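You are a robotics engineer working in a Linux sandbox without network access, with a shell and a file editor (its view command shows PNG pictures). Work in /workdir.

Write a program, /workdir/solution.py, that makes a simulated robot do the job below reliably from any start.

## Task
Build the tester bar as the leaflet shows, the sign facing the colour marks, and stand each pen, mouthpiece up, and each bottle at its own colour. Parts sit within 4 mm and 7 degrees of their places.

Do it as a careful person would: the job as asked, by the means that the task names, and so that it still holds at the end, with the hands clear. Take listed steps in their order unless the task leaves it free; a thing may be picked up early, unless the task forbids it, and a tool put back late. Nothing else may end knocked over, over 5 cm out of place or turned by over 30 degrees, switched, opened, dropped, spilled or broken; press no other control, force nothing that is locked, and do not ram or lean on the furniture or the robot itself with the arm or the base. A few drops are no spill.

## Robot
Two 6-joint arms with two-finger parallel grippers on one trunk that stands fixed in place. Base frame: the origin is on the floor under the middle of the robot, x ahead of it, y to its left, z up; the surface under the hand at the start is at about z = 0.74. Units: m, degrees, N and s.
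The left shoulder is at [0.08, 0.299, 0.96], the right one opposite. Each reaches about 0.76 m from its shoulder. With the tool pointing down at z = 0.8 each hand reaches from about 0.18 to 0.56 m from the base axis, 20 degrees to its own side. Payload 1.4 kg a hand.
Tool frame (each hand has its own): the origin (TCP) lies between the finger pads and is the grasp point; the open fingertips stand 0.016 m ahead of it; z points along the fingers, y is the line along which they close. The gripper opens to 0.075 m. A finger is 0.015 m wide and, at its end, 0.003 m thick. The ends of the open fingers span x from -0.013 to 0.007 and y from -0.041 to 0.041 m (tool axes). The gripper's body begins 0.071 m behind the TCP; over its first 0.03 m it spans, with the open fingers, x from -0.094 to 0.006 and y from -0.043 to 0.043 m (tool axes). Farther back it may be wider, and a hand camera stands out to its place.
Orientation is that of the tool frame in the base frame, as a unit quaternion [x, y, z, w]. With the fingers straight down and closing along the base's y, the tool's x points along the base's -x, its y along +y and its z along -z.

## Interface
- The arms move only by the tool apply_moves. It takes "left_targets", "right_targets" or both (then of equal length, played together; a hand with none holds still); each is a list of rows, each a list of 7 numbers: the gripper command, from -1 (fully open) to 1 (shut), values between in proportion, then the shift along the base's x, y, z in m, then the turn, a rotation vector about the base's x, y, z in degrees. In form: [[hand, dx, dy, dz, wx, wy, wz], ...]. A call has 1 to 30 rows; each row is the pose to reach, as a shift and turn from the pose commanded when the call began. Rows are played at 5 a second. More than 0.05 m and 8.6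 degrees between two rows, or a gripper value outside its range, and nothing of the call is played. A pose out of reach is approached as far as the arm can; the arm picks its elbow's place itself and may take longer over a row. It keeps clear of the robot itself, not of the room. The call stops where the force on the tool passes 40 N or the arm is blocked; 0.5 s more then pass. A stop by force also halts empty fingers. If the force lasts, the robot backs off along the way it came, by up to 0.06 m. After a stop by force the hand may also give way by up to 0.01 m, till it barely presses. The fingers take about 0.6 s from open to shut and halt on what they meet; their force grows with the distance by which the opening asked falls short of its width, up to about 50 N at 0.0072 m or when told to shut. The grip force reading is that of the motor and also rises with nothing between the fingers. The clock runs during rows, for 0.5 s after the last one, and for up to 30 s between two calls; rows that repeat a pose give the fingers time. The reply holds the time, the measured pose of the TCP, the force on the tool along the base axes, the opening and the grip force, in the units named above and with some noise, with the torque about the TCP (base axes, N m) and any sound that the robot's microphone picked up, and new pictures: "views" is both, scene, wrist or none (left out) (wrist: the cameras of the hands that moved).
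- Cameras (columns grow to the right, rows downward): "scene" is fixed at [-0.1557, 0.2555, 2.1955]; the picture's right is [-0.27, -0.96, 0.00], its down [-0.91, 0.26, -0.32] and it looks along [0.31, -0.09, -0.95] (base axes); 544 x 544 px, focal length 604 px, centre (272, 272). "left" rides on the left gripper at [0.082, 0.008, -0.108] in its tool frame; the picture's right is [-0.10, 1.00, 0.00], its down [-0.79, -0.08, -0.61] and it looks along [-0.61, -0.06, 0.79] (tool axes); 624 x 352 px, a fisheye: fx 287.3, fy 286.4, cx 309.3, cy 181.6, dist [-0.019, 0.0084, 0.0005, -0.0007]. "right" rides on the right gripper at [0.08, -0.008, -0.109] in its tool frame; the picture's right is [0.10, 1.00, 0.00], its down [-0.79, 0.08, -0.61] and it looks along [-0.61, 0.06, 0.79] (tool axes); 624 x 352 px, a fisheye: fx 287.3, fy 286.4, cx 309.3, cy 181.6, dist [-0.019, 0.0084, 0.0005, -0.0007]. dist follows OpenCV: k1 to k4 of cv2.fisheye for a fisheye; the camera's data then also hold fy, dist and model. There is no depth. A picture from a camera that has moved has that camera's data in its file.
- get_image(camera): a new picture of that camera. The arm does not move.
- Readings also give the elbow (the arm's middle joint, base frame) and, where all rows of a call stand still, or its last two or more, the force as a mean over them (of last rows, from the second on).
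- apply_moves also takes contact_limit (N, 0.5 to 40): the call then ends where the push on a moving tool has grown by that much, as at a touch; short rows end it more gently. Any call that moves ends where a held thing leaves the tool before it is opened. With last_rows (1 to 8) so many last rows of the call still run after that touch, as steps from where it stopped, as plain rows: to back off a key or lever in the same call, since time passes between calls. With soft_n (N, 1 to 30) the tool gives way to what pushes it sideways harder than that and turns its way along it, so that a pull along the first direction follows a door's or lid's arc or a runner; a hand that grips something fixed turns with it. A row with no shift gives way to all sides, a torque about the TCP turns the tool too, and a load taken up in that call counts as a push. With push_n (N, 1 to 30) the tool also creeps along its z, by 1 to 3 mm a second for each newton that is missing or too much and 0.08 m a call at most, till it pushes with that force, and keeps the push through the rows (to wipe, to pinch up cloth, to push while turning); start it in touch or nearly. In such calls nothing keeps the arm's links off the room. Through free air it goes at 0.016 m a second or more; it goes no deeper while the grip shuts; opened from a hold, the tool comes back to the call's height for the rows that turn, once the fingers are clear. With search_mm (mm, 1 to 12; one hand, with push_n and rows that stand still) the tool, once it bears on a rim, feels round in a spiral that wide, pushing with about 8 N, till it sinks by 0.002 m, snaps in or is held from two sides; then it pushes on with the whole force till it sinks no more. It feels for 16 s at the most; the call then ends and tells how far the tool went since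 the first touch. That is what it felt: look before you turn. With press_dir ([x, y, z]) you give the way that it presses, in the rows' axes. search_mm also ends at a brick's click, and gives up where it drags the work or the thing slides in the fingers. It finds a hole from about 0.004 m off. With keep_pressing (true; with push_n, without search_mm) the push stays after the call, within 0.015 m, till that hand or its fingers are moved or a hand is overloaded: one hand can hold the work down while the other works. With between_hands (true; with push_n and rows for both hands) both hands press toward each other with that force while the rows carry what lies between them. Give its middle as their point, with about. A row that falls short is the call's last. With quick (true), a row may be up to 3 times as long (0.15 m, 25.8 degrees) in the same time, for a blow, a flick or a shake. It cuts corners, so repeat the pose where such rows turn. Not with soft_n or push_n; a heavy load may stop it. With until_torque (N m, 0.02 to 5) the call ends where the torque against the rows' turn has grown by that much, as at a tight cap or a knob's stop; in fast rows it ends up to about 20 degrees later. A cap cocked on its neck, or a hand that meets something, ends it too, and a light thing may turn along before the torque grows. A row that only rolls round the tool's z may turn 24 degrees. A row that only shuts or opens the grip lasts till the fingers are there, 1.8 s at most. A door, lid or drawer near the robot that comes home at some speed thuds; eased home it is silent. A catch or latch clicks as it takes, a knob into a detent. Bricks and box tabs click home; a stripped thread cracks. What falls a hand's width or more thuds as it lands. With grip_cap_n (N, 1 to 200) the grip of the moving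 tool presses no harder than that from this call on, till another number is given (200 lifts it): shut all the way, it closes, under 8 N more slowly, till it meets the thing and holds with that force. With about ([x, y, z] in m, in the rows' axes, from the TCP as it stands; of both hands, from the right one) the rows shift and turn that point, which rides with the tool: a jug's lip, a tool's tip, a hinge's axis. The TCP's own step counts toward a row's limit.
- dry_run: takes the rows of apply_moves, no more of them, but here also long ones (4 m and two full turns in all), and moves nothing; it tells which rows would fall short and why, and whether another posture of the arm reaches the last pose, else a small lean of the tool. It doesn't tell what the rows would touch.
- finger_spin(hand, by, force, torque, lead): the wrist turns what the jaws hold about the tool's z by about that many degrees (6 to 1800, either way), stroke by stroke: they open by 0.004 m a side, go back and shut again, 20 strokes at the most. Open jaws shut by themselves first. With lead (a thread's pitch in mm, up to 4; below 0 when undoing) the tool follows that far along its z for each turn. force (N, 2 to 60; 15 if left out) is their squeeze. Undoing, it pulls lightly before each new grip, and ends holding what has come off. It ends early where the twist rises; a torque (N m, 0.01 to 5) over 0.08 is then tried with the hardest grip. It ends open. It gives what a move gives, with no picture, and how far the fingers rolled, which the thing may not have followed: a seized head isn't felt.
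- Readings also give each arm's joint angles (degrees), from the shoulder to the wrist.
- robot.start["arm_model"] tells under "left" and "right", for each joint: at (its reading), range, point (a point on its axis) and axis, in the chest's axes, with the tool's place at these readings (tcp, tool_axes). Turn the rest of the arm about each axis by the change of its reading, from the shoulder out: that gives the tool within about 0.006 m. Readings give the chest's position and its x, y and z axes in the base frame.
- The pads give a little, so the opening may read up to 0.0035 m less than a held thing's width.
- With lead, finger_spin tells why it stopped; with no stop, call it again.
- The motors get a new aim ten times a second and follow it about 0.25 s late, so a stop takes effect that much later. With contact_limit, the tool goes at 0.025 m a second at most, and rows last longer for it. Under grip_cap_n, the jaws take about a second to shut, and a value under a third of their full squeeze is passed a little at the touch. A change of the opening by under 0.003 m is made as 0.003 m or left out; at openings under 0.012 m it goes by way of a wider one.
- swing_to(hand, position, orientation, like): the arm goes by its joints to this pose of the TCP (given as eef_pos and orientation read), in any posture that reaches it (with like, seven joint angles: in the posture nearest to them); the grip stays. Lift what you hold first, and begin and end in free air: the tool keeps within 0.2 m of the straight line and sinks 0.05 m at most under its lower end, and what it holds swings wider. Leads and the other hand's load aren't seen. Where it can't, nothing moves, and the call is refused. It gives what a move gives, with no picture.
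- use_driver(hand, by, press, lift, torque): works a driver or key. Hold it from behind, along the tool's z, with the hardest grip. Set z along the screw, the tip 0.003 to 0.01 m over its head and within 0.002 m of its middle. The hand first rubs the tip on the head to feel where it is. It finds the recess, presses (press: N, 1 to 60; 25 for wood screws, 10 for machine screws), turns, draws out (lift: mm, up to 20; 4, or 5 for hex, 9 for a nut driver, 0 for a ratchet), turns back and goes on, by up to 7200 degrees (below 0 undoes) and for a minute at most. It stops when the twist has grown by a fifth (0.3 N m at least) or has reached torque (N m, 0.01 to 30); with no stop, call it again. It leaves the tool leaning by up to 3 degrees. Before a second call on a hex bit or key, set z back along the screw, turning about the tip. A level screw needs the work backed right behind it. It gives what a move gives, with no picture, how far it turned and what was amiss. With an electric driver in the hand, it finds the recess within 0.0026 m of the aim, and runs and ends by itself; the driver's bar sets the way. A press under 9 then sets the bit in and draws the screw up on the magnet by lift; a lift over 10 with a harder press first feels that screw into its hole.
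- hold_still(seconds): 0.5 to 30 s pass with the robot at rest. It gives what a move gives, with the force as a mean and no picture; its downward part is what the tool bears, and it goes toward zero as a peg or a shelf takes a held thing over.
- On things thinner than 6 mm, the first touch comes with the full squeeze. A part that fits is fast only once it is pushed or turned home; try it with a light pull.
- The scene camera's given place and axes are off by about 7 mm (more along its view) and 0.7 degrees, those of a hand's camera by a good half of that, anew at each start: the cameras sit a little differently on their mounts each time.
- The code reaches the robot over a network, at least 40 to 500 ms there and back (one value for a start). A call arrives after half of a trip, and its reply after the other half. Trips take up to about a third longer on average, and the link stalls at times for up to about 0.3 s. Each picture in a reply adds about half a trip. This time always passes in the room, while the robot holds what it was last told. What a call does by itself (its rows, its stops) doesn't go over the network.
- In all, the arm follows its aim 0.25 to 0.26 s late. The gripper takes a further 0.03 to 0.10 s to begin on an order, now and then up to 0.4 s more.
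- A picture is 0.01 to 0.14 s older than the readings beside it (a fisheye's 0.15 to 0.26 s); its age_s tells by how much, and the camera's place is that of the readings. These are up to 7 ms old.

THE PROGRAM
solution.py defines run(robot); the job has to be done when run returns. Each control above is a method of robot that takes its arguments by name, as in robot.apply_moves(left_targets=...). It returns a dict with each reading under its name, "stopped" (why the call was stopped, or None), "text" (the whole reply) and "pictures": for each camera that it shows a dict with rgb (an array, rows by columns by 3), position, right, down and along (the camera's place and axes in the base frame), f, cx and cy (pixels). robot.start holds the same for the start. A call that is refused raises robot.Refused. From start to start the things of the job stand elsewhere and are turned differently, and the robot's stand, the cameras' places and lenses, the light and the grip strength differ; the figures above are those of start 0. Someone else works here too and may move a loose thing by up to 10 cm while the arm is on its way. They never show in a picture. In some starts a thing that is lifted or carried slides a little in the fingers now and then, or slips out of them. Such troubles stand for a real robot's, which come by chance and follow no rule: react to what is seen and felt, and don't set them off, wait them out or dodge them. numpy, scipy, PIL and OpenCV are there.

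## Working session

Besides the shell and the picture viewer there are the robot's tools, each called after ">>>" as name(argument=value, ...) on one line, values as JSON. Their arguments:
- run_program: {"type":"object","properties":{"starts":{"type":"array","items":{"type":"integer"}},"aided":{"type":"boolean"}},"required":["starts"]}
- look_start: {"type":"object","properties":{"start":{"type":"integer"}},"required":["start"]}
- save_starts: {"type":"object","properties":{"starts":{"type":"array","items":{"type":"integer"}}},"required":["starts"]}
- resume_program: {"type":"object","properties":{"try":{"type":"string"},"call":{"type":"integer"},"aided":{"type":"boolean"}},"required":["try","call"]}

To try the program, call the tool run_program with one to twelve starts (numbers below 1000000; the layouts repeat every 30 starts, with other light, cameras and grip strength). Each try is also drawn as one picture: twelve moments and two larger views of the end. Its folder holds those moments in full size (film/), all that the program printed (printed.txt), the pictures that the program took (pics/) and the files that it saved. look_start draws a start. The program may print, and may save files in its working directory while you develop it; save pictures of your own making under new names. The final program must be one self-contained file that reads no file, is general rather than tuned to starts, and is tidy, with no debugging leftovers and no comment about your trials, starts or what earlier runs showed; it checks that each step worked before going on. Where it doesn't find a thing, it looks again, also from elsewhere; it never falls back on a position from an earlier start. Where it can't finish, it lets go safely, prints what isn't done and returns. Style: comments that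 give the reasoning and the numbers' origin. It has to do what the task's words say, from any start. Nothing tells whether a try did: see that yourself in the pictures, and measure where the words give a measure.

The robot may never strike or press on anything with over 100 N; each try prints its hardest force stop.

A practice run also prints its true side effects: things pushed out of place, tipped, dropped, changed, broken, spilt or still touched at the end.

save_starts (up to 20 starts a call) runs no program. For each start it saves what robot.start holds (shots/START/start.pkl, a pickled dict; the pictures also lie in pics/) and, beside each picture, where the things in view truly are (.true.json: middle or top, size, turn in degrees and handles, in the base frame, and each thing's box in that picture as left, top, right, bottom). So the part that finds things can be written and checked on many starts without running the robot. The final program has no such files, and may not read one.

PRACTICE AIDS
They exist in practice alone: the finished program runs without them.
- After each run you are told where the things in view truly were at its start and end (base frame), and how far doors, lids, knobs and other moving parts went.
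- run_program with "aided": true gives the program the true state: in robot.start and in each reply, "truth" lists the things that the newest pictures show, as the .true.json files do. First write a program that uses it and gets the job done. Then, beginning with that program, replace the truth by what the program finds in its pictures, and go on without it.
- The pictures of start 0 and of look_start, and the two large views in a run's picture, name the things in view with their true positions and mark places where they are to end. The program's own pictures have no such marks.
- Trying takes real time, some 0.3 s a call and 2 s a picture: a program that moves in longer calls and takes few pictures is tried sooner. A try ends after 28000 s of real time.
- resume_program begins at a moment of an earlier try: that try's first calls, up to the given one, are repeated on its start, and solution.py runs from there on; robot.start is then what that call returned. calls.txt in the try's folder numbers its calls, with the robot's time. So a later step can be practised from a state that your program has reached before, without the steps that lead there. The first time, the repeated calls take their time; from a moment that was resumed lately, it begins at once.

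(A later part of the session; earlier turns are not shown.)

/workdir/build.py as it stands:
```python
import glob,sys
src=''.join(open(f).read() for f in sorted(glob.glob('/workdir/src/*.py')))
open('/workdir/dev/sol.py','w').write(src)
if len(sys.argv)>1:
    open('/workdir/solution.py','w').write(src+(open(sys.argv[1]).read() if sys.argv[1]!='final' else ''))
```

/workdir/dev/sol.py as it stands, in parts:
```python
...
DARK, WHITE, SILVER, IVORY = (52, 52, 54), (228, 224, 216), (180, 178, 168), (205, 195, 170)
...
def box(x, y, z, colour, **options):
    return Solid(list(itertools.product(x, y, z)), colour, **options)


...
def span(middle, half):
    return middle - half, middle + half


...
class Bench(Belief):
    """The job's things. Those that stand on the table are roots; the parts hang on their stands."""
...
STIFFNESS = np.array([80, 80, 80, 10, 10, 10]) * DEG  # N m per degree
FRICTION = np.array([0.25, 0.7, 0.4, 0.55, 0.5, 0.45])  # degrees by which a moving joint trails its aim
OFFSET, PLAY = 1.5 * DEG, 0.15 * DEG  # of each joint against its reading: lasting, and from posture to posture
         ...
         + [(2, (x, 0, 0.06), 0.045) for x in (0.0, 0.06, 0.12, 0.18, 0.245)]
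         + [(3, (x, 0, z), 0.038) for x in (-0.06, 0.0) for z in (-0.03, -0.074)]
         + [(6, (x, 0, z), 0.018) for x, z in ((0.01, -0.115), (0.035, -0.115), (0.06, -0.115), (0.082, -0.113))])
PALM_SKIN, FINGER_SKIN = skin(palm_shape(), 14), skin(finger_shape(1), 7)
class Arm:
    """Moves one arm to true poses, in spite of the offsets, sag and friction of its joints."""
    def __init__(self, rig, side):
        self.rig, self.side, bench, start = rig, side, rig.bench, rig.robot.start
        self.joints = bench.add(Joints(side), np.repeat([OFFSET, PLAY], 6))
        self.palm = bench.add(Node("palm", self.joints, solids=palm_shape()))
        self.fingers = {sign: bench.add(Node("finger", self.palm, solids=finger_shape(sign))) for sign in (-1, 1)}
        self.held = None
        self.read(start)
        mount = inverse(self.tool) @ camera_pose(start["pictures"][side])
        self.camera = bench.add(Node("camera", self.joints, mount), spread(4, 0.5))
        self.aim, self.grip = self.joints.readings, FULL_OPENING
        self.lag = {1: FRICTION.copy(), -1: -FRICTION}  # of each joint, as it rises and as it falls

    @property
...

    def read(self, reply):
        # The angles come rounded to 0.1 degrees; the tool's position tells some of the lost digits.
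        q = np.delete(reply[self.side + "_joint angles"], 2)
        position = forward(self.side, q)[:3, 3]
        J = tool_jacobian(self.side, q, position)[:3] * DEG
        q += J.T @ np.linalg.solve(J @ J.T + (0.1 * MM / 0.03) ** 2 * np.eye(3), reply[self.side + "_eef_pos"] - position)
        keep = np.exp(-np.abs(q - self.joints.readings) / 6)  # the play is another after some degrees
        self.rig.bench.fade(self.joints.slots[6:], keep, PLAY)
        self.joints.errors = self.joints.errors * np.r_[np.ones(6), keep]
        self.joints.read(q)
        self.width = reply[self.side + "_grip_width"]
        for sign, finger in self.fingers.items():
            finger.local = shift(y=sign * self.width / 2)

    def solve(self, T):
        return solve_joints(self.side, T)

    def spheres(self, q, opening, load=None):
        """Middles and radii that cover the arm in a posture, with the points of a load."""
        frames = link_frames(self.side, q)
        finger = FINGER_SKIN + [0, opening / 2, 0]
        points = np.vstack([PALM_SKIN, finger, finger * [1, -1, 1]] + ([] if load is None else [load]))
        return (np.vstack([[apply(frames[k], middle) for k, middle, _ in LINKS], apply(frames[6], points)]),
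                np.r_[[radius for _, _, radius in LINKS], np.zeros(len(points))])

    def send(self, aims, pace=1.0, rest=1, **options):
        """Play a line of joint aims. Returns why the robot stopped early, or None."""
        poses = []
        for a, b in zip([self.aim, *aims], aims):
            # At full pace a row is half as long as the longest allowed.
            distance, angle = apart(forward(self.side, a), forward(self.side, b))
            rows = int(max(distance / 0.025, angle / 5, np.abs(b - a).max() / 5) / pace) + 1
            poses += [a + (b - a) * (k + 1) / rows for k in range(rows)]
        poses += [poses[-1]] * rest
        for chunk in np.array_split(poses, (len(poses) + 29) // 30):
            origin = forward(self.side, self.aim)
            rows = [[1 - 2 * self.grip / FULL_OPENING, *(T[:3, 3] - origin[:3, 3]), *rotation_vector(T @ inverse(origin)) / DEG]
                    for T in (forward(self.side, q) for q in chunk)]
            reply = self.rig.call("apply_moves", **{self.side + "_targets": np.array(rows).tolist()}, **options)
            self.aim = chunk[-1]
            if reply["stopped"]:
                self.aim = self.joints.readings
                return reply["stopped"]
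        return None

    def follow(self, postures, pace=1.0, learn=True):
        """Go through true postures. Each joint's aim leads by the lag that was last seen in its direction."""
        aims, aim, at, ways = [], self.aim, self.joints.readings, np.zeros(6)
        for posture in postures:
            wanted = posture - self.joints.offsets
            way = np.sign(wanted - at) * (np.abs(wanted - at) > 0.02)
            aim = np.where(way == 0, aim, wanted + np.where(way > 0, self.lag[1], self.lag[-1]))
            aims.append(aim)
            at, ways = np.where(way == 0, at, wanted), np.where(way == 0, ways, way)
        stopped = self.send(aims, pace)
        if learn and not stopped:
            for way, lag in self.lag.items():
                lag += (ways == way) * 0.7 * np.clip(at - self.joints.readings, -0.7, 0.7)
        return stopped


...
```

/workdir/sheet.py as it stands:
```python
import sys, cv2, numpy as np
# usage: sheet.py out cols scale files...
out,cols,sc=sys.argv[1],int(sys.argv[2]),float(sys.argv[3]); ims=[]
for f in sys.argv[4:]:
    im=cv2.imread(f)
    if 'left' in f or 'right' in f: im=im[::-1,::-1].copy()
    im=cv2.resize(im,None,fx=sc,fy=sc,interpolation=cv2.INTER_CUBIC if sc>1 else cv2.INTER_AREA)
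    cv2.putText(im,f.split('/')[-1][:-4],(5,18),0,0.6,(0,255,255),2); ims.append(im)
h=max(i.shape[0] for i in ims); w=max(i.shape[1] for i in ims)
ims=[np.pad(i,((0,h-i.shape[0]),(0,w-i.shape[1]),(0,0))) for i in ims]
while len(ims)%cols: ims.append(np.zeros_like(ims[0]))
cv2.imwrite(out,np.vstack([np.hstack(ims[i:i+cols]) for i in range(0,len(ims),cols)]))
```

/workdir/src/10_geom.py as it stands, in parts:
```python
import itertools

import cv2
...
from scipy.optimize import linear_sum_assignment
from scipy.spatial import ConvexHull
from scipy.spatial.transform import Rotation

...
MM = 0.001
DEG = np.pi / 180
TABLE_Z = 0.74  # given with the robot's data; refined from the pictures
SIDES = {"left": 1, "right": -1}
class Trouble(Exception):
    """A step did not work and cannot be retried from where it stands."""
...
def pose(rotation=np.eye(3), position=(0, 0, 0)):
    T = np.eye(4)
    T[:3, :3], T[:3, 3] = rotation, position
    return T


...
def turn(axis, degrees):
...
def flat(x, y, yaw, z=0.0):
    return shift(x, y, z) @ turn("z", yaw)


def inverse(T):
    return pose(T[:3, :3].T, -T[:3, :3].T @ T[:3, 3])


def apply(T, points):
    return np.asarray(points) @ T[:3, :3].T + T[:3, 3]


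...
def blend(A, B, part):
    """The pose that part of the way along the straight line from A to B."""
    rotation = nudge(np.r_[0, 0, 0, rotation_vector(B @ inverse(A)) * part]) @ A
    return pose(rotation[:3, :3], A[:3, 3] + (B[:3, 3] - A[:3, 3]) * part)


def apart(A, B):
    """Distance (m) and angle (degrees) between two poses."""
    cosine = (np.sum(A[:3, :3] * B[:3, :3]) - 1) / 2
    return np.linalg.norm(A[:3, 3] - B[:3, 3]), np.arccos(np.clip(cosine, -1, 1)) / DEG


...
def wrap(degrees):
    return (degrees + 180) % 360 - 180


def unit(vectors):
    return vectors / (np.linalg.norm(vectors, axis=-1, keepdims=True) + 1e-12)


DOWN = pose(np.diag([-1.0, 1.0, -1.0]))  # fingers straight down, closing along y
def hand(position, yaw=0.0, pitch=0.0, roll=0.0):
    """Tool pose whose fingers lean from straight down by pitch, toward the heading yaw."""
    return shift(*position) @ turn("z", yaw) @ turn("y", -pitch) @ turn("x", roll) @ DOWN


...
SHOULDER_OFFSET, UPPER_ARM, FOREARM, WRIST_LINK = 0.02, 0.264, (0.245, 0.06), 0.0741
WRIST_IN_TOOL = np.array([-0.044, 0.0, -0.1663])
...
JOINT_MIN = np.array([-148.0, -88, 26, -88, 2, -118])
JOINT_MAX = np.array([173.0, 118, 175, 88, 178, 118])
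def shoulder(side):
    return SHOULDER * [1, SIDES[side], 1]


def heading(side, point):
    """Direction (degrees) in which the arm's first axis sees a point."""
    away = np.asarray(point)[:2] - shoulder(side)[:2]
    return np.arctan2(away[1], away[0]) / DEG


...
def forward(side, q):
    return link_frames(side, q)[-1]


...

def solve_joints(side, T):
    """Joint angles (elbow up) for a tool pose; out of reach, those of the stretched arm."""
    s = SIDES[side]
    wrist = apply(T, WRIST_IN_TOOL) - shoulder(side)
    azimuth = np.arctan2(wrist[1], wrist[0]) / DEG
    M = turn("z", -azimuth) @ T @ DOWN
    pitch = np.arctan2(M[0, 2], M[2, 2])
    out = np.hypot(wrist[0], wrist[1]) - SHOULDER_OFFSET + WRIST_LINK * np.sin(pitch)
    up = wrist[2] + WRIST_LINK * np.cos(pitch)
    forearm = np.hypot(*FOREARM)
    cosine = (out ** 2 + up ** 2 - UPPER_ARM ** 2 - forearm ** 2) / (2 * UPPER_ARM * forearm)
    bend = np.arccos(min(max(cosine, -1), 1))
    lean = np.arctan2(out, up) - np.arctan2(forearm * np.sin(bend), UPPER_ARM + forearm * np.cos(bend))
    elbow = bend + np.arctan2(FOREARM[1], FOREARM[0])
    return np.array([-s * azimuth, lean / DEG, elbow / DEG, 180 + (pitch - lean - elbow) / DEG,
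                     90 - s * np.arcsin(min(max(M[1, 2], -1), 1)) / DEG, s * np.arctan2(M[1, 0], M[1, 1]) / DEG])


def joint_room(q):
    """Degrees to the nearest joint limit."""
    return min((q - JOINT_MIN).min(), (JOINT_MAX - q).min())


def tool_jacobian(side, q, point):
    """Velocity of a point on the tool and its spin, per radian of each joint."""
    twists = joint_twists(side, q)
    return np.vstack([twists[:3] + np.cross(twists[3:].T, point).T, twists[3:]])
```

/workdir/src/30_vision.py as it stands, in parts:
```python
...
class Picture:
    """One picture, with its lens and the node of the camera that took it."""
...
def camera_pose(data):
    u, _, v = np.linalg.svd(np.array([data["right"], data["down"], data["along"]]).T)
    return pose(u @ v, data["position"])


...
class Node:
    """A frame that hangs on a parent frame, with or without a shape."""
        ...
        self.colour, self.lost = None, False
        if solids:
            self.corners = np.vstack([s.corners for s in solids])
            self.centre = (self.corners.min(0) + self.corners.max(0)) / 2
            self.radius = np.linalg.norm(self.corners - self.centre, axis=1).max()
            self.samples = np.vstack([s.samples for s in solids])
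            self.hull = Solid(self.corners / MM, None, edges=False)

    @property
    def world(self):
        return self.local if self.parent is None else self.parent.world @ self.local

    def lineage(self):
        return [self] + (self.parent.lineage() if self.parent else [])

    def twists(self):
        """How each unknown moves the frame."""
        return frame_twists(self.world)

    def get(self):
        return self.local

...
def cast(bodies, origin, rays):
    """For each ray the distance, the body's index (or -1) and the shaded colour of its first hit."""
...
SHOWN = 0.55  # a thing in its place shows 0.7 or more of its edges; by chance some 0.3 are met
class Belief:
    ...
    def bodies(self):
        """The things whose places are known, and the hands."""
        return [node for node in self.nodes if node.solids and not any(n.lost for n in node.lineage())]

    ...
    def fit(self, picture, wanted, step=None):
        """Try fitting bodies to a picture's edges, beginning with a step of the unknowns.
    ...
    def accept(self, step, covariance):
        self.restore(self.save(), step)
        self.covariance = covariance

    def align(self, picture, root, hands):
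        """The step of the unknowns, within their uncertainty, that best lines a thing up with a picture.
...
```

```bash
cat /tmp/bash_jobs.1000/60bfbf7997a2/stdout /tmp/bash_jobs.1000/60bfbf7997a2/stderr | cut -c1-200
```

```text
0: .45 B .49 P .87 sh .8 S .71 N .38 .47 .65 .82 .75 .73 46s 107 -334 -176|-2 0 0|-4 1 1|-3 2 1|LOST|171 494|-2 1|-3 1|-2 0|-2 1 leaflet [596. 292.] -96
1: .58 B .9 P .9 sh .77 S .78 N .82 .83 .61 .72 .77 .74 45s -12 9 -1|-13 13 0|-14 12 0|-11 11 0|-9 8 0|-11 7|-12 5|-11 8|-10 6|-11 7 leaflet [681.7 111. ] -93
2: .59 B .45 P .89 sh .77 S .77 N .79 .84 .36 .79 .37 .7 48s LOST|4 22 0|0 21 0|2 24 0|7 25 -2|8 21|LOST|6 24|LOST|6 22 leaflet [740. 202.] -93
3: .49 B .48 P .46 sh .28 S .6 N .77 .46 .7 .82 .85 .76 48s 29 296 -87|116 -519 5|LOST|18 -664 0|-11 13 -2|110 540|-9 15|-10 15|-12 16|-10 15 leaflet [569. 241.] -90
4: .62 B .55 P .83 sh .7 S .73 N .69 .47 .59 .74 .7 .63 47s -32 701 79|2 10 3|0 12 -1|0 10 1|-4 10 4|90 597|-3 13|-3 12|-4 11|-5 11 leaflet [633.7 180. ] -87
5: .64 B .9 P .85 sh .5 S .7 N .85 .78 .55 .71 .47 .62 45s 5 13 3|4 13 2|0 -29 -1|2 13 -1|6 11 0|-5 190|6 11|5 12|116 200|6 12 leaflet [717.7 216. ] -90
6: .36 B .44 P .91 sh .76 S .74 N .77 .87 .72 .81 .79 .75 49s LOST|11 -9 -1|8 -9 1|11 -10 1|10 -17 -2|6 -14|6 -13|8 -14|4 -12|5 -13 leaflet [400. 100.] -90
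7: .57 B .49 P .88 sh .26 S .49 N .39 .79 .55 .7 .68 .56 47s 123 -325 171|5 6 0|LOST|-385 347 50|LOST|0 -1|0 1|2 2|0 0|1 1 leaflet [636.7 255. ] -78
8: .65 B .92 P .85 sh .76 S .76 N .68 .52 .55 .75 .7 .61 51s -4 -2 -2|0 -1 0|0 0 -1|-3 -2 1|-8 0 0|-209 372|-6 2|-7 0|-7 3|-6 0 leaflet [645.7 66. ] -90
9: .61 B .55 P .88 sh .79 S .82 N .64 .86 .75 .84 .79 .79 50s -84 692 100|1 9 -3|0 8 0|1 12 -2|1 14 2|0 10|0 10|0 10|0 11|0 11 leaflet [647. 69.] -93
10: .42 B .64 P .9 sh .44 S .79 N .82 .84 .7 .73 .77 .75 44s 0 0 0|0 -1 2|LOST|-2 0 0|1 6 0|2 6|1 4|0 3|2 5|1 5 leaflet [400. 100.] -90
11: .48 B .75 P .63 sh .71 S .48 N .79 .67 .6 .73 .75 .68 55s -6 -3 0|-7 -2 -2|-7 -1 0|7 -623 -35|-5 -5 -1|-9 -4|-9 -3|-7 -3|-8 -3|-8 -4 leaflet [621.7 63. ] -90
12: .67 B .9 P .9 sh .49 S .78 N .65 .77 .37 .68 .73 .39 46s 9 5 1|12 7 0|14 -30 0|13 7 -2|6 4 -1|4 7|LOST|8 7|4 7|LOST leaflet [743. 9.] -90
13: .63 B .5 P .87 sh .82 S .69 N .75 .77 .62 .74 .7 .67 44s -2 -2 -4|-1 -13 1|0 -12 0|-6 -16 -1|-3 -8 1|-6 -4|-3 -5|-3 -5|-4 -3|-4 -4 leaflet [675.7 296. ] -87
14: .56 B .47 P .65 sh .65 S .53 N .5 .71 .58 .45 .74 .73 45s -3 108 21|25 28 1|22 26 0|31 -616 -22|20 15 1|17 12|17 16|-23 198|17 15|17 14 leaflet [677. 24.3] -87
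15: .66 B .45 P .88 sh .8 S .79 N .52 .81 .57 .74 .68 .58 49s 154 -275 83|2 2 0|0 2 -1|2 4 -2|-394 515 -12|4 0|3 -1|3 0|2 0|3 0 leaflet [702.7 189. ] -90
16: .4 B .48 P .82 sh .45 S .69 N .41 .82 .61 .73 .7 .67 47s 194 -323 -64|9 16 2|LOST|8 17 0|LOST|13 8|11 9|9 10|9 7|13 9 leaflet [400. 100.] -90
17: .64 B .48 P .82 sh .73 S .75 N .33 .82 .58 .81 .75 .71 46s 191 -289 159|-13 -9 1|-13 -11 0|-14 -10 3|LOST|-11 0|-10 -2|-16 -4|-12 -2|-14 -2 leaflet [669.7 198. ] -81
18: .63 B .89 P .64 sh .23 S .72 N .8 .84 .65 .79 .77 .72 51s 1 -6 0|-1 -4 0|LOST|-2 -5 0|1 -4 0|4 -2|2 -3|1 -3|3 -3|2 -2 leaflet [648.7 180. ] -90
19: .49 B .48 P .83 sh .48 S .65 N .35 .86 .63 .76 .31 .39 45s 183 -305 -85|15 10 0|33 126 0|16 10 -1|LOST|14 -49|18 3|20 5|LOST|LOST leaflet [594.7 293. ] -87
20: .67 B .89 P .89 sh .43 S .74 N .87 .48 .54 .73 .67 .61 51s 0 -10 -2|0 -10 -1|LOST|-1 -11 -1|0 -7 -1|-179 -177|-1 -7|-1 -7|0 -5|-1 -7 leaflet [69.7 269. ] -87
21: .49 B .66 P .91 sh .67 S .84 N .55 .45 .83 .86 .45 .78 51s -5 15 0|-9 16 1|-9 13 0|-7 15 1|7 59 0|-57 242|-4 14|-4 17|LOST|-3 16 leaflet [722. 193.] -90
22: .69 B .93 P .9 sh .46 S .77 N .86 .81 .6 .73 .71 .69 46s 8 -11 0|7 -14 3|-8 -133 -1|6 -15 -1|7 -8 0|7 -7|8 -9|8 -8|8 -7|7 -8 leaflet [675.7 0. ] -96
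23: .65 B .92 P .6 sh .4 S .79 N .57 .55 .67 .74 .79 .75 53s -2 -11 0|0 -14 1|LOST|0 -11 1|-11 33 4|-8 -7|-4 -8|-3 -6|-7 -7|-6 -9 leaflet [636.7 320. ] -93
24: .53 B .51 P .5 sh .47 S .6 N .69 .48 .53 .73 .69 .56 44s 0 1 179|179 -403 7|24 118 1|28 -588 16|2 5 0|127 461|0 2|0 3|0 0|0 1 leaflet [665. 208.] -90
25: .62 B .45 P .88 sh .28 S .74 N .42 .8 .65 .78 .73 .73 50s 258 -283 -93|-3 -19 0|LOST|-4 -21 0|LOST|0 -20|-1 -20|-2 -18|-1 -20|-1 -20 leaflet [665. 126.] -90
26: .64 B .51 P .56 sh .53 S .8 N .74 .77 .67 .81 .79 .66 50s 42 169 21|-282 -841 19|7 47 1|3 9 1|6 11 1|4 10|4 9|4 10|5 8|4 10 leaflet [665. 102.] -90
27: .63 B .44 P .89 sh .8 S .79 N .78 .41 .6 .78 .74 .72 48s LOST|0 1 2|-1 1 1|-2 0 2|2 0 1|LOST|1 0|0 0|1 0|2 0 leaflet [753.7 78. ] -87
28: .63 B .54 P .88 sh .74 S .8 N .52 .9 .31 .84 .83 .76 46s 60 691 -50|-9 11 2|-7 10 -1|-9 11 2|-8 17 2|-6 15|LOST|-6 13|-5 12|-6 12 leaflet [603.7 105. ] -87
29: .63 B .91 P .92 sh .75 S .76 N .85 .61 .56 .77 .75 .69 44s 21 11 0|23 19 1|19 17 1|24 20 -1|24 8 1|202 213|20 9|20 8|21 7|20 8 leaflet [657.7 207. ] -99
```

```bash
cd /workdir && python3 - <<'E'
p='src/10_geom.py'; s=open(p).read()
a=s.index('def solve_joints'); b=s.index('def tool_jacobian')
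s=s[:a]+'''def solve_joints(side, T):
    """Joint angles (elbow up) for a tool pose or an array of them; out of reach, those of the stretched arm."""
    s, R = SIDES[side], T[..., :3, :3]
    x, y, z = np.moveaxis(R @ WRIST_IN_TOOL + T[..., :3, 3] - shoulder(side), -1, 0)
    azimuth = np.arctan2(y, x)
    (xx, xy, xz), (yx, yy, yz), (_, _, zz) = np.moveaxis(R @ DOWN[:3, :3], (-2, -1), (0, 1))
    cos, sin = np.cos(azimuth), np.sin(azimuth)
    pitch = np.arctan2(cos * xz + sin * yz, zz)
    out, up = np.hypot(x, y) - SHOULDER_OFFSET + WRIST_LINK * np.sin(pitch), z + WRIST_LINK * np.cos(pitch)
    forearm = np.hypot(*FOREARM)
    bend = np.arccos(np.clip((out ** 2 + up ** 2 - UPPER_ARM ** 2 - forearm ** 2) / (2 * UPPER_ARM * forearm), -1, 1))
    lean = np.arctan2(out, up) - np.arctan2(forearm * np.sin(bend), UPPER_ARM + forearm * np.cos(bend))
    elbow = bend + np.arctan2(FOREARM[1], FOREARM[0])
    return np.stack([-s * azimuth, lean, elbow, np.pi + pitch - lean - elbow,
                     np.pi / 2 - s * np.arcsin(np.clip(cos * yz - sin * xz, -1, 1)),
                     s * np.arctan2(cos * yx - sin * xx, cos * yy - sin * xy)], -1) / DEG


def joint_room(q):
    """Degrees to the nearest joint limit."""
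    return np.minimum(q - JOINT_MIN, JOINT_MAX - q).min(-1)


def strain(q):
    """Cost of a posture: it grows near the joints' limits, and a little as the wrist turns aside."""
    room = joint_room(q)
    cost = (np.maximum(16 - room, 0) / 10) ** 2 + ((q[..., 4] - 90) / 60) ** 2 + (q[..., 5] / 200) ** 2
    return np.where(room > 2, cost, np.inf)


'''+s[b:]
open(p,'w').write(s)
p='src/40_arm.py'; s=open(p).read()
s=s.replace("FRICTION = np.array([0.25, 0.7, 0.4, 0.55, 0.5, 0.45])","FRICTION = np.array([0.15, 0.72, 0.5, 0.35, 0.25, 0.27])")
s=s.replace("for x in (-0.06, 0.0) for z in (-0.03, -0.074)]","for x, z in ((0, -0.04), (0.07, -0.074))]")
s=s.replace("        self.lag = {1: FRICTION.copy(), -1: -FRICTION}  # of each joint, as it rises and as it falls\n","        self.sag = np.zeros(6)\n")
a=s.index('    def follow(')
s=s[:a]+'''    def follow(self, postures, pace=1.0):
        """Go through true postures in free air. Each joint's aim leads by its sag and its friction."""
        aims, aim, at = [], self.aim, self.joints.readings
        for posture in postures:
            wanted = posture - self.joints.offsets
            moves = np.abs(wanted - at) > 0.05
            aim = np.where(moves, wanted + self.sag + np.sign(wanted - at) * FRICTION, aim)
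            at = np.where(moves, wanted, at)
            aims.append(aim)
        self.send(aims, pace)
        self.sag += 0.35 * np.clip(at - self.joints.readings, -0.8, 0.8)  # a part only, as joints stick and slip

    def line(self, T, pace=0.4):
        """Take the tool straight to a pose."""
        distance, angle = apart(self.tool, T)
        steps = int(max(distance / 0.012, angle / 4)) + 1
        postures = self.solve(np.array([blend(self.tool, T, (k + 1) / steps) for k in range(steps)]))
        if joint_room(postures[-1]) < -4:
            raise Trouble("a pose is out of reach")
        self.follow(postures, pace)

    def settle(self, T, point=(0, 0, 0), tolerance=1.5 * MM):
        """Go to a pose and bring one point of the tool as near to its place as the sticking joints allow."""
        self.line(T)
        for _ in range(5):
            here = apply(self.tool, point)
            miss = apply(T, point) - here
            if np.linalg.norm(miss) < tolerance:
                break
            q = self.solve(T)
            if apart(self.tool, T)[1] < 0.8:  # the three stiff joints make the smaller jumps
                q = self.joints.angles
                J = tool_jacobian(self.side, q, here)[:3] * DEG * [1, 1, 1, 0.4, 0.2, 0]
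                q = q + J.T @ np.linalg.solve(J @ J.T, miss) * [1, 1, 1, 0.4, 0.2, 0]
            self.follow([q])

    def press(self, steps, point, pace=0.25):
        """Go through pairs of a tool pose and a force that a point of the tool is to exert there.

        The wrist is eight times softer than the arm, so each joint's aim leads by its own share."""
        aims, last = [], self.joints.angles
        for T, force in steps:
            q = self.solve(T)
            lead = tool_jacobian(self.side, q, apply(T, point))[:3].T @ force / STIFFNESS
            aims.append(q - self.joints.offsets + self.sag + lead + FRICTION * np.tanh((q - last + lead / 2) / 0.2))
            last = q
        self.send(aims, pace)

    def relax(self):
        """Stop pressing on whatever the hand touches."""
        self.send([self.joints.readings + self.sag])

    def set_grip(self, opening):
        self.grip = opening
        self.send([self.aim], rest=0)
'''
s=s.replace('''        """Play a line of joint aims. Returns why the robot stopped early, or None."""''','''        """Play a line of joint aims."""''')
s=s.replace('''                self.aim = self.joints.readings
                return reply["stopped"]
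        return None
''','''                self.aim = self.joints.readings  # the robot has dropped the rest of its command
                raise Trouble(f"the {self.side} arm stopped: {reply['stopped']}")
''')
open(p,'w').write(s)
E
cat > src/45_rig.py <<'E'


# ---------------------------------------------------------------- the robot as a whole

BODY = [box((-400, 160), span(0, 470), (600, 895), DARK), box((-400, 60), span(0, 90), (600, 1800), DARK)]  # plate, mast
ROOMY = 25 * MM  # clearance on the way: twice what the arm strays from its line
GAZE = 23  # the camera sees best just past the fingertips, on a line that leans so far from the tool's z


class Rig:
    """Both arms, their cameras and what they have seen."""

    def __init__(self, robot):
        self.robot, self.bench = robot, Bench()
        self.arms = [Arm(self, side) for side in SIDES]
        self.hands = [body for arm in self.arms for body in self.bench.family(arm.palm)]
        table = self.bench.table
        self.overhead = Node("camera", table, inverse(table.world) @ camera_pose(robot.start["pictures"]["scene"]))

    def call(self, name, **arguments):
        reply = getattr(self.robot, name)(**arguments)
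        for arm in self.arms:
            arm.read(reply)
        return reply

    def other(self, arm):
        return self.arms[1 - self.arms.index(arm)]

    # ------------------------------------------------------------ room to move

    def obstacles(self, ignore=()):
        """The things on the table, each as its middle, its radius, its inverse pose and its hull."""
        return [(apply(body.world, body.centre), body.radius, inverse(body.world), body.hull)
                for body in self.bench.bodies() if self.bench.table in body.lineage() and body not in ignore]

    def clearance(self, arm, q, opening, obstacles, load=None, table=True):
        """Distance, up to 60 mm, of an arm in a posture from the obstacles, the robot's body and the table."""
        points, radii = arm.spheres(q, opening, load)
        least = min([0.06, (points[:, 2] - radii).min() - TABLE_Z if table else 1]
                    + [(solid.distance(points[1:]) - radii[1:]).min() - 8 * MM for solid in BODY])
        for centre, radius, view, hull in obstacles:
            near = np.sum((points - centre) ** 2, 1) < (radius + least + radii) ** 2
            if near.any():
                least = min(least, (hull.distance(apply(view, points[near])) - radii[near]).min())
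        return least

    def gap(self, arm, q, other_q):
        """Distance between one arm in a posture and the other arm in its own."""
        (a, ra), (b, rb) = (one.spheres(posture, one.grip, one.load) for one, posture in ((arm, q), (self.other(arm), other_q)))
        some_a, some_b = ((r > 0) | (np.arange(len(r)) % 8 == 0) for r in (ra, rb))
        return (cdist(a[some_a], b[some_b]) - ra[some_a, None] - rb[some_b]).min() - 12 * MM

    def route(self, arm, goal):
        """The first of ever higher ways to a posture that is roomy, else the roomiest: (clearance, postures)."""
        def raised(q, height, radius):
            T = forward(arm.side, q)
            out = np.r_[T[:2, 3] - shoulder(arm.side)[:2], 0]
            T[:3, 3] += [0, 0, max(height - T[2, 3], 0)] - out * max(1 - radius / np.linalg.norm(out), 0)
            return np.clip(arm.solve(T), JOINT_MIN + 4, JOINT_MAX - 4)

        def room(q):
            return min(self.clearance(arm, q, arm.grip, obstacles, arm.load), self.gap(arm, q, other))

        start, obstacles, other = arm.joints.angles, self.obstacles(), self.other(arm).joints.angles
        ends, ways = [(forward(arm.side, q)[:3, 3], room(q)) for q in (start, goal)], []
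        for lift in (None, (0.88, 0.6), (0.93, 0.55), (0.98, 0.5), (0.98, 0.4), (1.03, 0.42), (1.08, 0.35), (1.05, 0.27)):
            way = [start, goal] if lift is None else [start, raised(start, *lift), raised(goal, *lift), goal]
            spare = 1.0
            for a, b in zip(way, way[1:]):
                for q in np.linspace(a, b, int(np.abs((b - a) * [1, 1, 1, 0.6, 0.6, 0.3]).sum() / 3.5) + 2)[1:]:
                    # Near its ends a way cannot have much more room than the ends have.
                    here = forward(arm.side, q)[:3, 3]
                    need = min([ROOMY] + [0.8 * end - 2 * MM + 0.15 * np.linalg.norm(here - at) for at, end in ends])
                    spare = min(spare, room(q) - need)
            ways.append((spare, way[1:]))
            if spare >= 0:
                break
        return max(ways, key=lambda way: way[0])

    def travel(self, arm, goal):
        """Go to a posture on a clear way; the other arm makes room if it has to."""
        spare, way = self.route(arm, goal)
        other = self.other(arm)
        if (spare < 0 or self.gap(arm, goal, other.joints.angles) < ROOMY) and not other.held:
            self.park(other)
            spare, way = self.route(arm, goal)
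        if spare < -0.5 * ROOMY:
            raise Trouble(f"the {arm.side} arm finds no clear way")
        arm.follow(way)

    def park(self, arm, outward=15):
        """Draw an arm in, above all things, and turn it outward."""
        yaw = SIDES[arm.side] * outward
        goal = arm.solve(hand(apply(flat(*shoulder(arm.side)[:2], yaw), (0.24, 0, 1.02)), yaw, 10))
        if np.abs(goal - arm.joints.angles).max() > 5:
            arm.follow(self.route(arm, goal)[1])

    def viewpoints(self, arm, target, distance, toward=None, busy=()):
        """Postures from which the hand's camera sees a point, best first.

        Best is at that distance and along that heading. The other arm may be in any busy posture."""
        own, options = heading(arm.side, target), []
        toward = own if toward is None else toward
        for yaw, down, far in itertools.product(own + np.arange(-75, 76, 15), (25, 38, 50, 65), (1, 1.2, 1.5, 2)):
            T = hand((0, 0, 0), yaw, 90 - down - GAZE)
            eye = apply(flat(*target[:2], yaw, target[2]) @ turn("y", down), (-far * distance, 0, 0))
            T[:3, 3] = eye - apply(T, arm.camera.local[:3, 3])
            q = arm.solve(T)
            options.append((strain(q) + 2.5 * (far - 1) + (wrap(yaw - toward) / 45) ** 2 + ((down - 48) / 25) ** 2, q, eye))
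        obstacles = self.obstacles()
        screens = [body for body in self.bench.bodies() if arm.joints not in body.lineage()]
        for cost, q, eye in sorted(options, key=lambda option: option[0]):
            if (cost < np.inf and self.clearance(arm, q, arm.grip, obstacles, arm.load) > 1.5 * ROOMY
                    and all(self.gap(arm, q, posture) > 1.5 * ROOMY for posture in busy)
                    and cast(screens, eye, unit(target - eye)[None])[0][0] > np.linalg.norm(target - eye) - 0.05):
                yield q

    # ------------------------------------------------------------ seeing

    def picture(self, arm=None):
        """A new picture of a hand's camera or, with no arm, of the scene camera."""
        name = arm.side if arm else "scene"
        return Picture(self.robot.get_image(camera=name)["pictures"][name], arm.camera if arm else self.overhead)

    def locate(self, picture, root):
        """Fit a thing, with all that hangs on it, near where it is believed to be. Returns the shares."""
        bench = self.bench
        family = bench.family(root)
        best = bench.fit(picture, family)
        if best[0][None] < 0.85:
            step = bench.align(picture, root, self.hands)
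            if step is not None:
                best = max(best, bench.fit(picture, family, step), key=lambda result: result[0][None])
        if best[0][None] >= SHOWN:
            bench.accept(*best[1:])
        return best[0]
E
python3 - <<'E'
p='/workdir/src/10_geom.py'; s=open(p).read()
s=s.replace("from scipy.spatial import ConvexHull\n","from scipy.sparse import coo_matrix\nfrom scipy.sparse.csgraph import dijkstra\nfrom scipy.spatial import ConvexHull\nfrom scipy.spatial.distance import cdist\n")
open(p,'w').write(s)
p='/workdir/src/40_arm.py'; s=open(p).read()
s=s.replace('''    def read(self, reply):''','''    @property
    def load(self):
        """Points on the held part, in the tool's frame."""
        return self.held and apply(self.held.local, self.held.skin)

    def read(self, reply):''')
open(p,'w').write(s)
p='/workdir/src/30_vision.py'; s=open(p).read()
s=s.replace('''    def lineage(self):''','''    @functools.cached_property
    def skin(self):
        return skin([self.hull], 9)

    def lineage(self):''')
open(p,'w').write(s)
p='/workdir/src/10_geom.py'; s=open(p).read()
s=s.replace("import itertools\n","import functools\nimport itertools\n")
open(p,'w').write(s)
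E
cat > dev/e2.py <<'E'

import sys,pickle
def run(robot):
    sys.stdout=open('out.txt','w')
    rig=Rig(robot); log=[dict(robot.start)]
    for a in rig.arms: rig.park(a,80)
    r=rig.call('hold_still',seconds=.5); r['pictures']=robot.get_image(camera='scene')['pictures']; log.append(r)
    for a,yaw in zip(rig.arms,(-10,25)):
        a.follow([a.solve(hand(apply(flat(*shoulder(a.side)[:2],yaw),(.26,0,1.04)),yaw,10))])
        r=rig.call('hold_still',seconds=.5); r['pictures']=robot.get_image(camera=a.side)['pictures']; log.append(r)
    pickle.dump(log,open('/workdir/shots/%s/park.pkl'%__import__('os').getcwd().split('start')[-1],'wb'))
E
python3 build.py dev/e2.py; python3 - <<'E'
import sys; sys.path.insert(0,'/workdir/dev')
from sol import *
q=np.array([10,20,100,30,70,40.]); print(solve_joints('right',forward('right',q)),solve_joints('left',np.array([forward('left',q)]*2)),len(PALM_SKIN),len(FINGER_SKIN))
print(solve_joints('left',hand((.3,.3,1.02),0,10)))
E
```

```text
[ 10.  20. 100.  30.  70.  40.] [[ 10.  20. 100.  30.  70.  40.]
 [ 10.  20. 100.  30.  70.  40.]] 273 313
[ -0.          -5.90662312 100.13094964  75.77567348  90.
   0.        ]
```

>>> run_program(starts=[0,3], aided=true)

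```text
start 0: the program ran to its end; ended at 22 s after 10 calls; force stops 0; side effects: none; picture: runs/011_start0/film.png
truly, at the start (base frame, m): tester bar base middle [0.404, 0.26, 0.751], turned 83.0 degrees; side panel middle [0.409, 0.627, 0.79], turned -111.0 degrees; side panel middle [0.388, 0.571, 0.79], turned -111.0 degrees; pen shelf middle [0.272, 0.552, 0.757], turned -106.0 degrees; sign middle [0.515, 0.489, 0.79], turned -82.0 degrees; brown tester pen middle [0.501, -0.111, 0.81], turned 83.0 degrees; tobacco tester bottle middle [0.356, -0.126, 0.771], turned -65.0 degrees; green tester pen middle [0.518, 0.023, 0.81], turned 83.0 degrees; menthol tester bottle middle [0.282, 0.06, 0.771], turned -105.0 degrees; yellow tester pen middle [0.495, -0.156, 0.81], turned 83.0 degrees; vanilla tester bottle middle [0.473, 0.094, 0.771], turned -2.0 degrees; red tester pen middle [0.512, -0.022, 0.81], turned 83.0 degrees; cherry tester bottle middle [0.246, -0.088, 0.771], turned -165.0 degrees; blue tester pen middle [0.506, -0.066, 0.81], turned 83.0 degrees; blueberry tester bottle middle [0.4, -0.011, 0.771], turned 156.0 degrees; shelf rest middle [0.272, 0.552, 0.747], turned -106.0 degrees
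truly, at the end (base frame, m): tester bar base middle [0.404, 0.26, 0.751], turned 83.0 degrees; side panel middle [0.409, 0.627, 0.79], turned -111.0 degrees; side panel middle [0.388, 0.571, 0.79], turned -111.0 degrees; pen shelf middle [0.272, 0.552, 0.757], turned -106.0 degrees; sign middle [0.515, 0.489, 0.79], turned -82.0 degrees; brown tester pen middle [0.501, -0.111, 0.81], turned 83.0 degrees; tobacco tester bottle middle [0.356, -0.126, 0.771], turned -65.0 degrees; green tester pen middle [0.518, 0.023, 0.81], turned 83.0 degrees; menthol tester bottle middle [0.282, 0.06, 0.771], turned -105.0 degrees; yellow tester pen middle [0.495, -0.156, 0.81], turned 83.0 degrees; vanilla tester bottle middle [0.473, 0.094, 0.771], turned -2.0 degrees; red tester pen middle [0.512, -0.022, 0.81], turned 83.0 degrees; cherry tester bottle middle [0.246, -0.088, 0.771], turned -165.0 degrees; blue tester pen middle [0.506, -0.066, 0.81], turned 83.0 degrees; blueberry tester bottle middle [0.4, -0.011, 0.771], turned 156.0 degrees; pen block middle [0.506, -0.066, 0.754], turned -97.0 degrees

start 3: the program ran to its end; ended at 24 s after 10 calls; force stops 0; side effects: none; picture: runs/011_start3/film.png
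truly, at the start (base frame, m): tester bar base middle [0.442, 0.104, 0.751], turned 111.0 degrees; side panel middle [0.433, 0.38, 0.79], turned -110.0 degrees; side panel middle [0.412, 0.323, 0.79], turned -110.0 degrees; pen shelf middle [0.253, 0.368, 0.757], turned -93.0 degrees; sign middle [0.524, 0.4, 0.79], turned -90.0 degrees; brown tester pen middle [0.546, -0.281, 0.81], turned 92.0 degrees; tobacco tester bottle middle [0.306, -0.235, 0.771], turned 68.0 degrees; green tester pen middle [0.54, -0.146, 0.81], turned 92.0 degrees; menthol tester bottle middle [0.236, -0.016, 0.771], turned -24.0 degrees; yellow tester pen middle [0.548, -0.326, 0.81], turned 92.0 degrees; vanilla tester bottle middle [0.327, -0.107, 0.771], turned -141.0 degrees; red tester pen middle [0.542, -0.191, 0.81], turned 92.0 degrees; cherry tester bottle middle [0.352, -0.287, 0.771], turned -10.0 degrees; blue tester pen middle [0.544, -0.236, 0.81], turned 92.0 degrees; blueberry tester bottle middle [0.306, -0.062, 0.771], turned -17.0 degrees; panel block middle [0.422, 0.352, 0.749], turned -110.0 degrees
truly, at the end (base frame, m): tester bar base middle [0.442, 0.104, 0.751], turned 111.0 degrees; side panel middle [0.433, 0.38, 0.79], turned -110.0 degrees; side panel middle [0.412, 0.323, 0.79], turned -110.0 degrees; pen shelf middle [0.253, 0.368, 0.757], turned -93.0 degrees; sign middle [0.524, 0.4, 0.79], turned -90.0 degrees; brown tester pen middle [0.546, -0.281, 0.81], turned 92.0 degrees; tobacco tester bottle middle [0.306, -0.235, 0.771], turned 68.0 degrees; green tester pen middle [0.54, -0.146, 0.81], turned 92.0 degrees; menthol tester bottle middle [0.236, -0.016, 0.771], turned -24.0 degrees; yellow tester pen middle [0.548, -0.326, 0.81], turned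 92.0 degrees; vanilla tester bottle middle [0.327, -0.107, 0.771], turned -141.0 degrees; red tester pen middle [0.542, -0.191, 0.81], turned 92.0 degrees; cherry tester bottle middle [0.352, -0.287, 0.771], turned -10.0 degrees; blue tester pen middle [0.544, -0.236, 0.81], turned 92.0 degrees; blueberry tester bottle middle [0.306, -0.062, 0.771], turned -17.0 degrees; shelf rest middle [0.253, 0.368, 0.747], turned -93.0 degrees
```

```bash
cd /workdir
python3 sheet.py v/a.png 2 1 runs/011_start0/pics/00[1-9]_scene.png runs/011_start3/pics/00[1-9]_scene.png runs/011_start0/pics/00[1-9]_left.png runs/011_start0/pics/0[01][0-9]_right.png 2>&1 | tail -1; ls runs/011_start0/pics | grep png
```

```text
000_left.png
000_right.png
000_scene.png
005_scene.png
009_left.png
013_right.png
```

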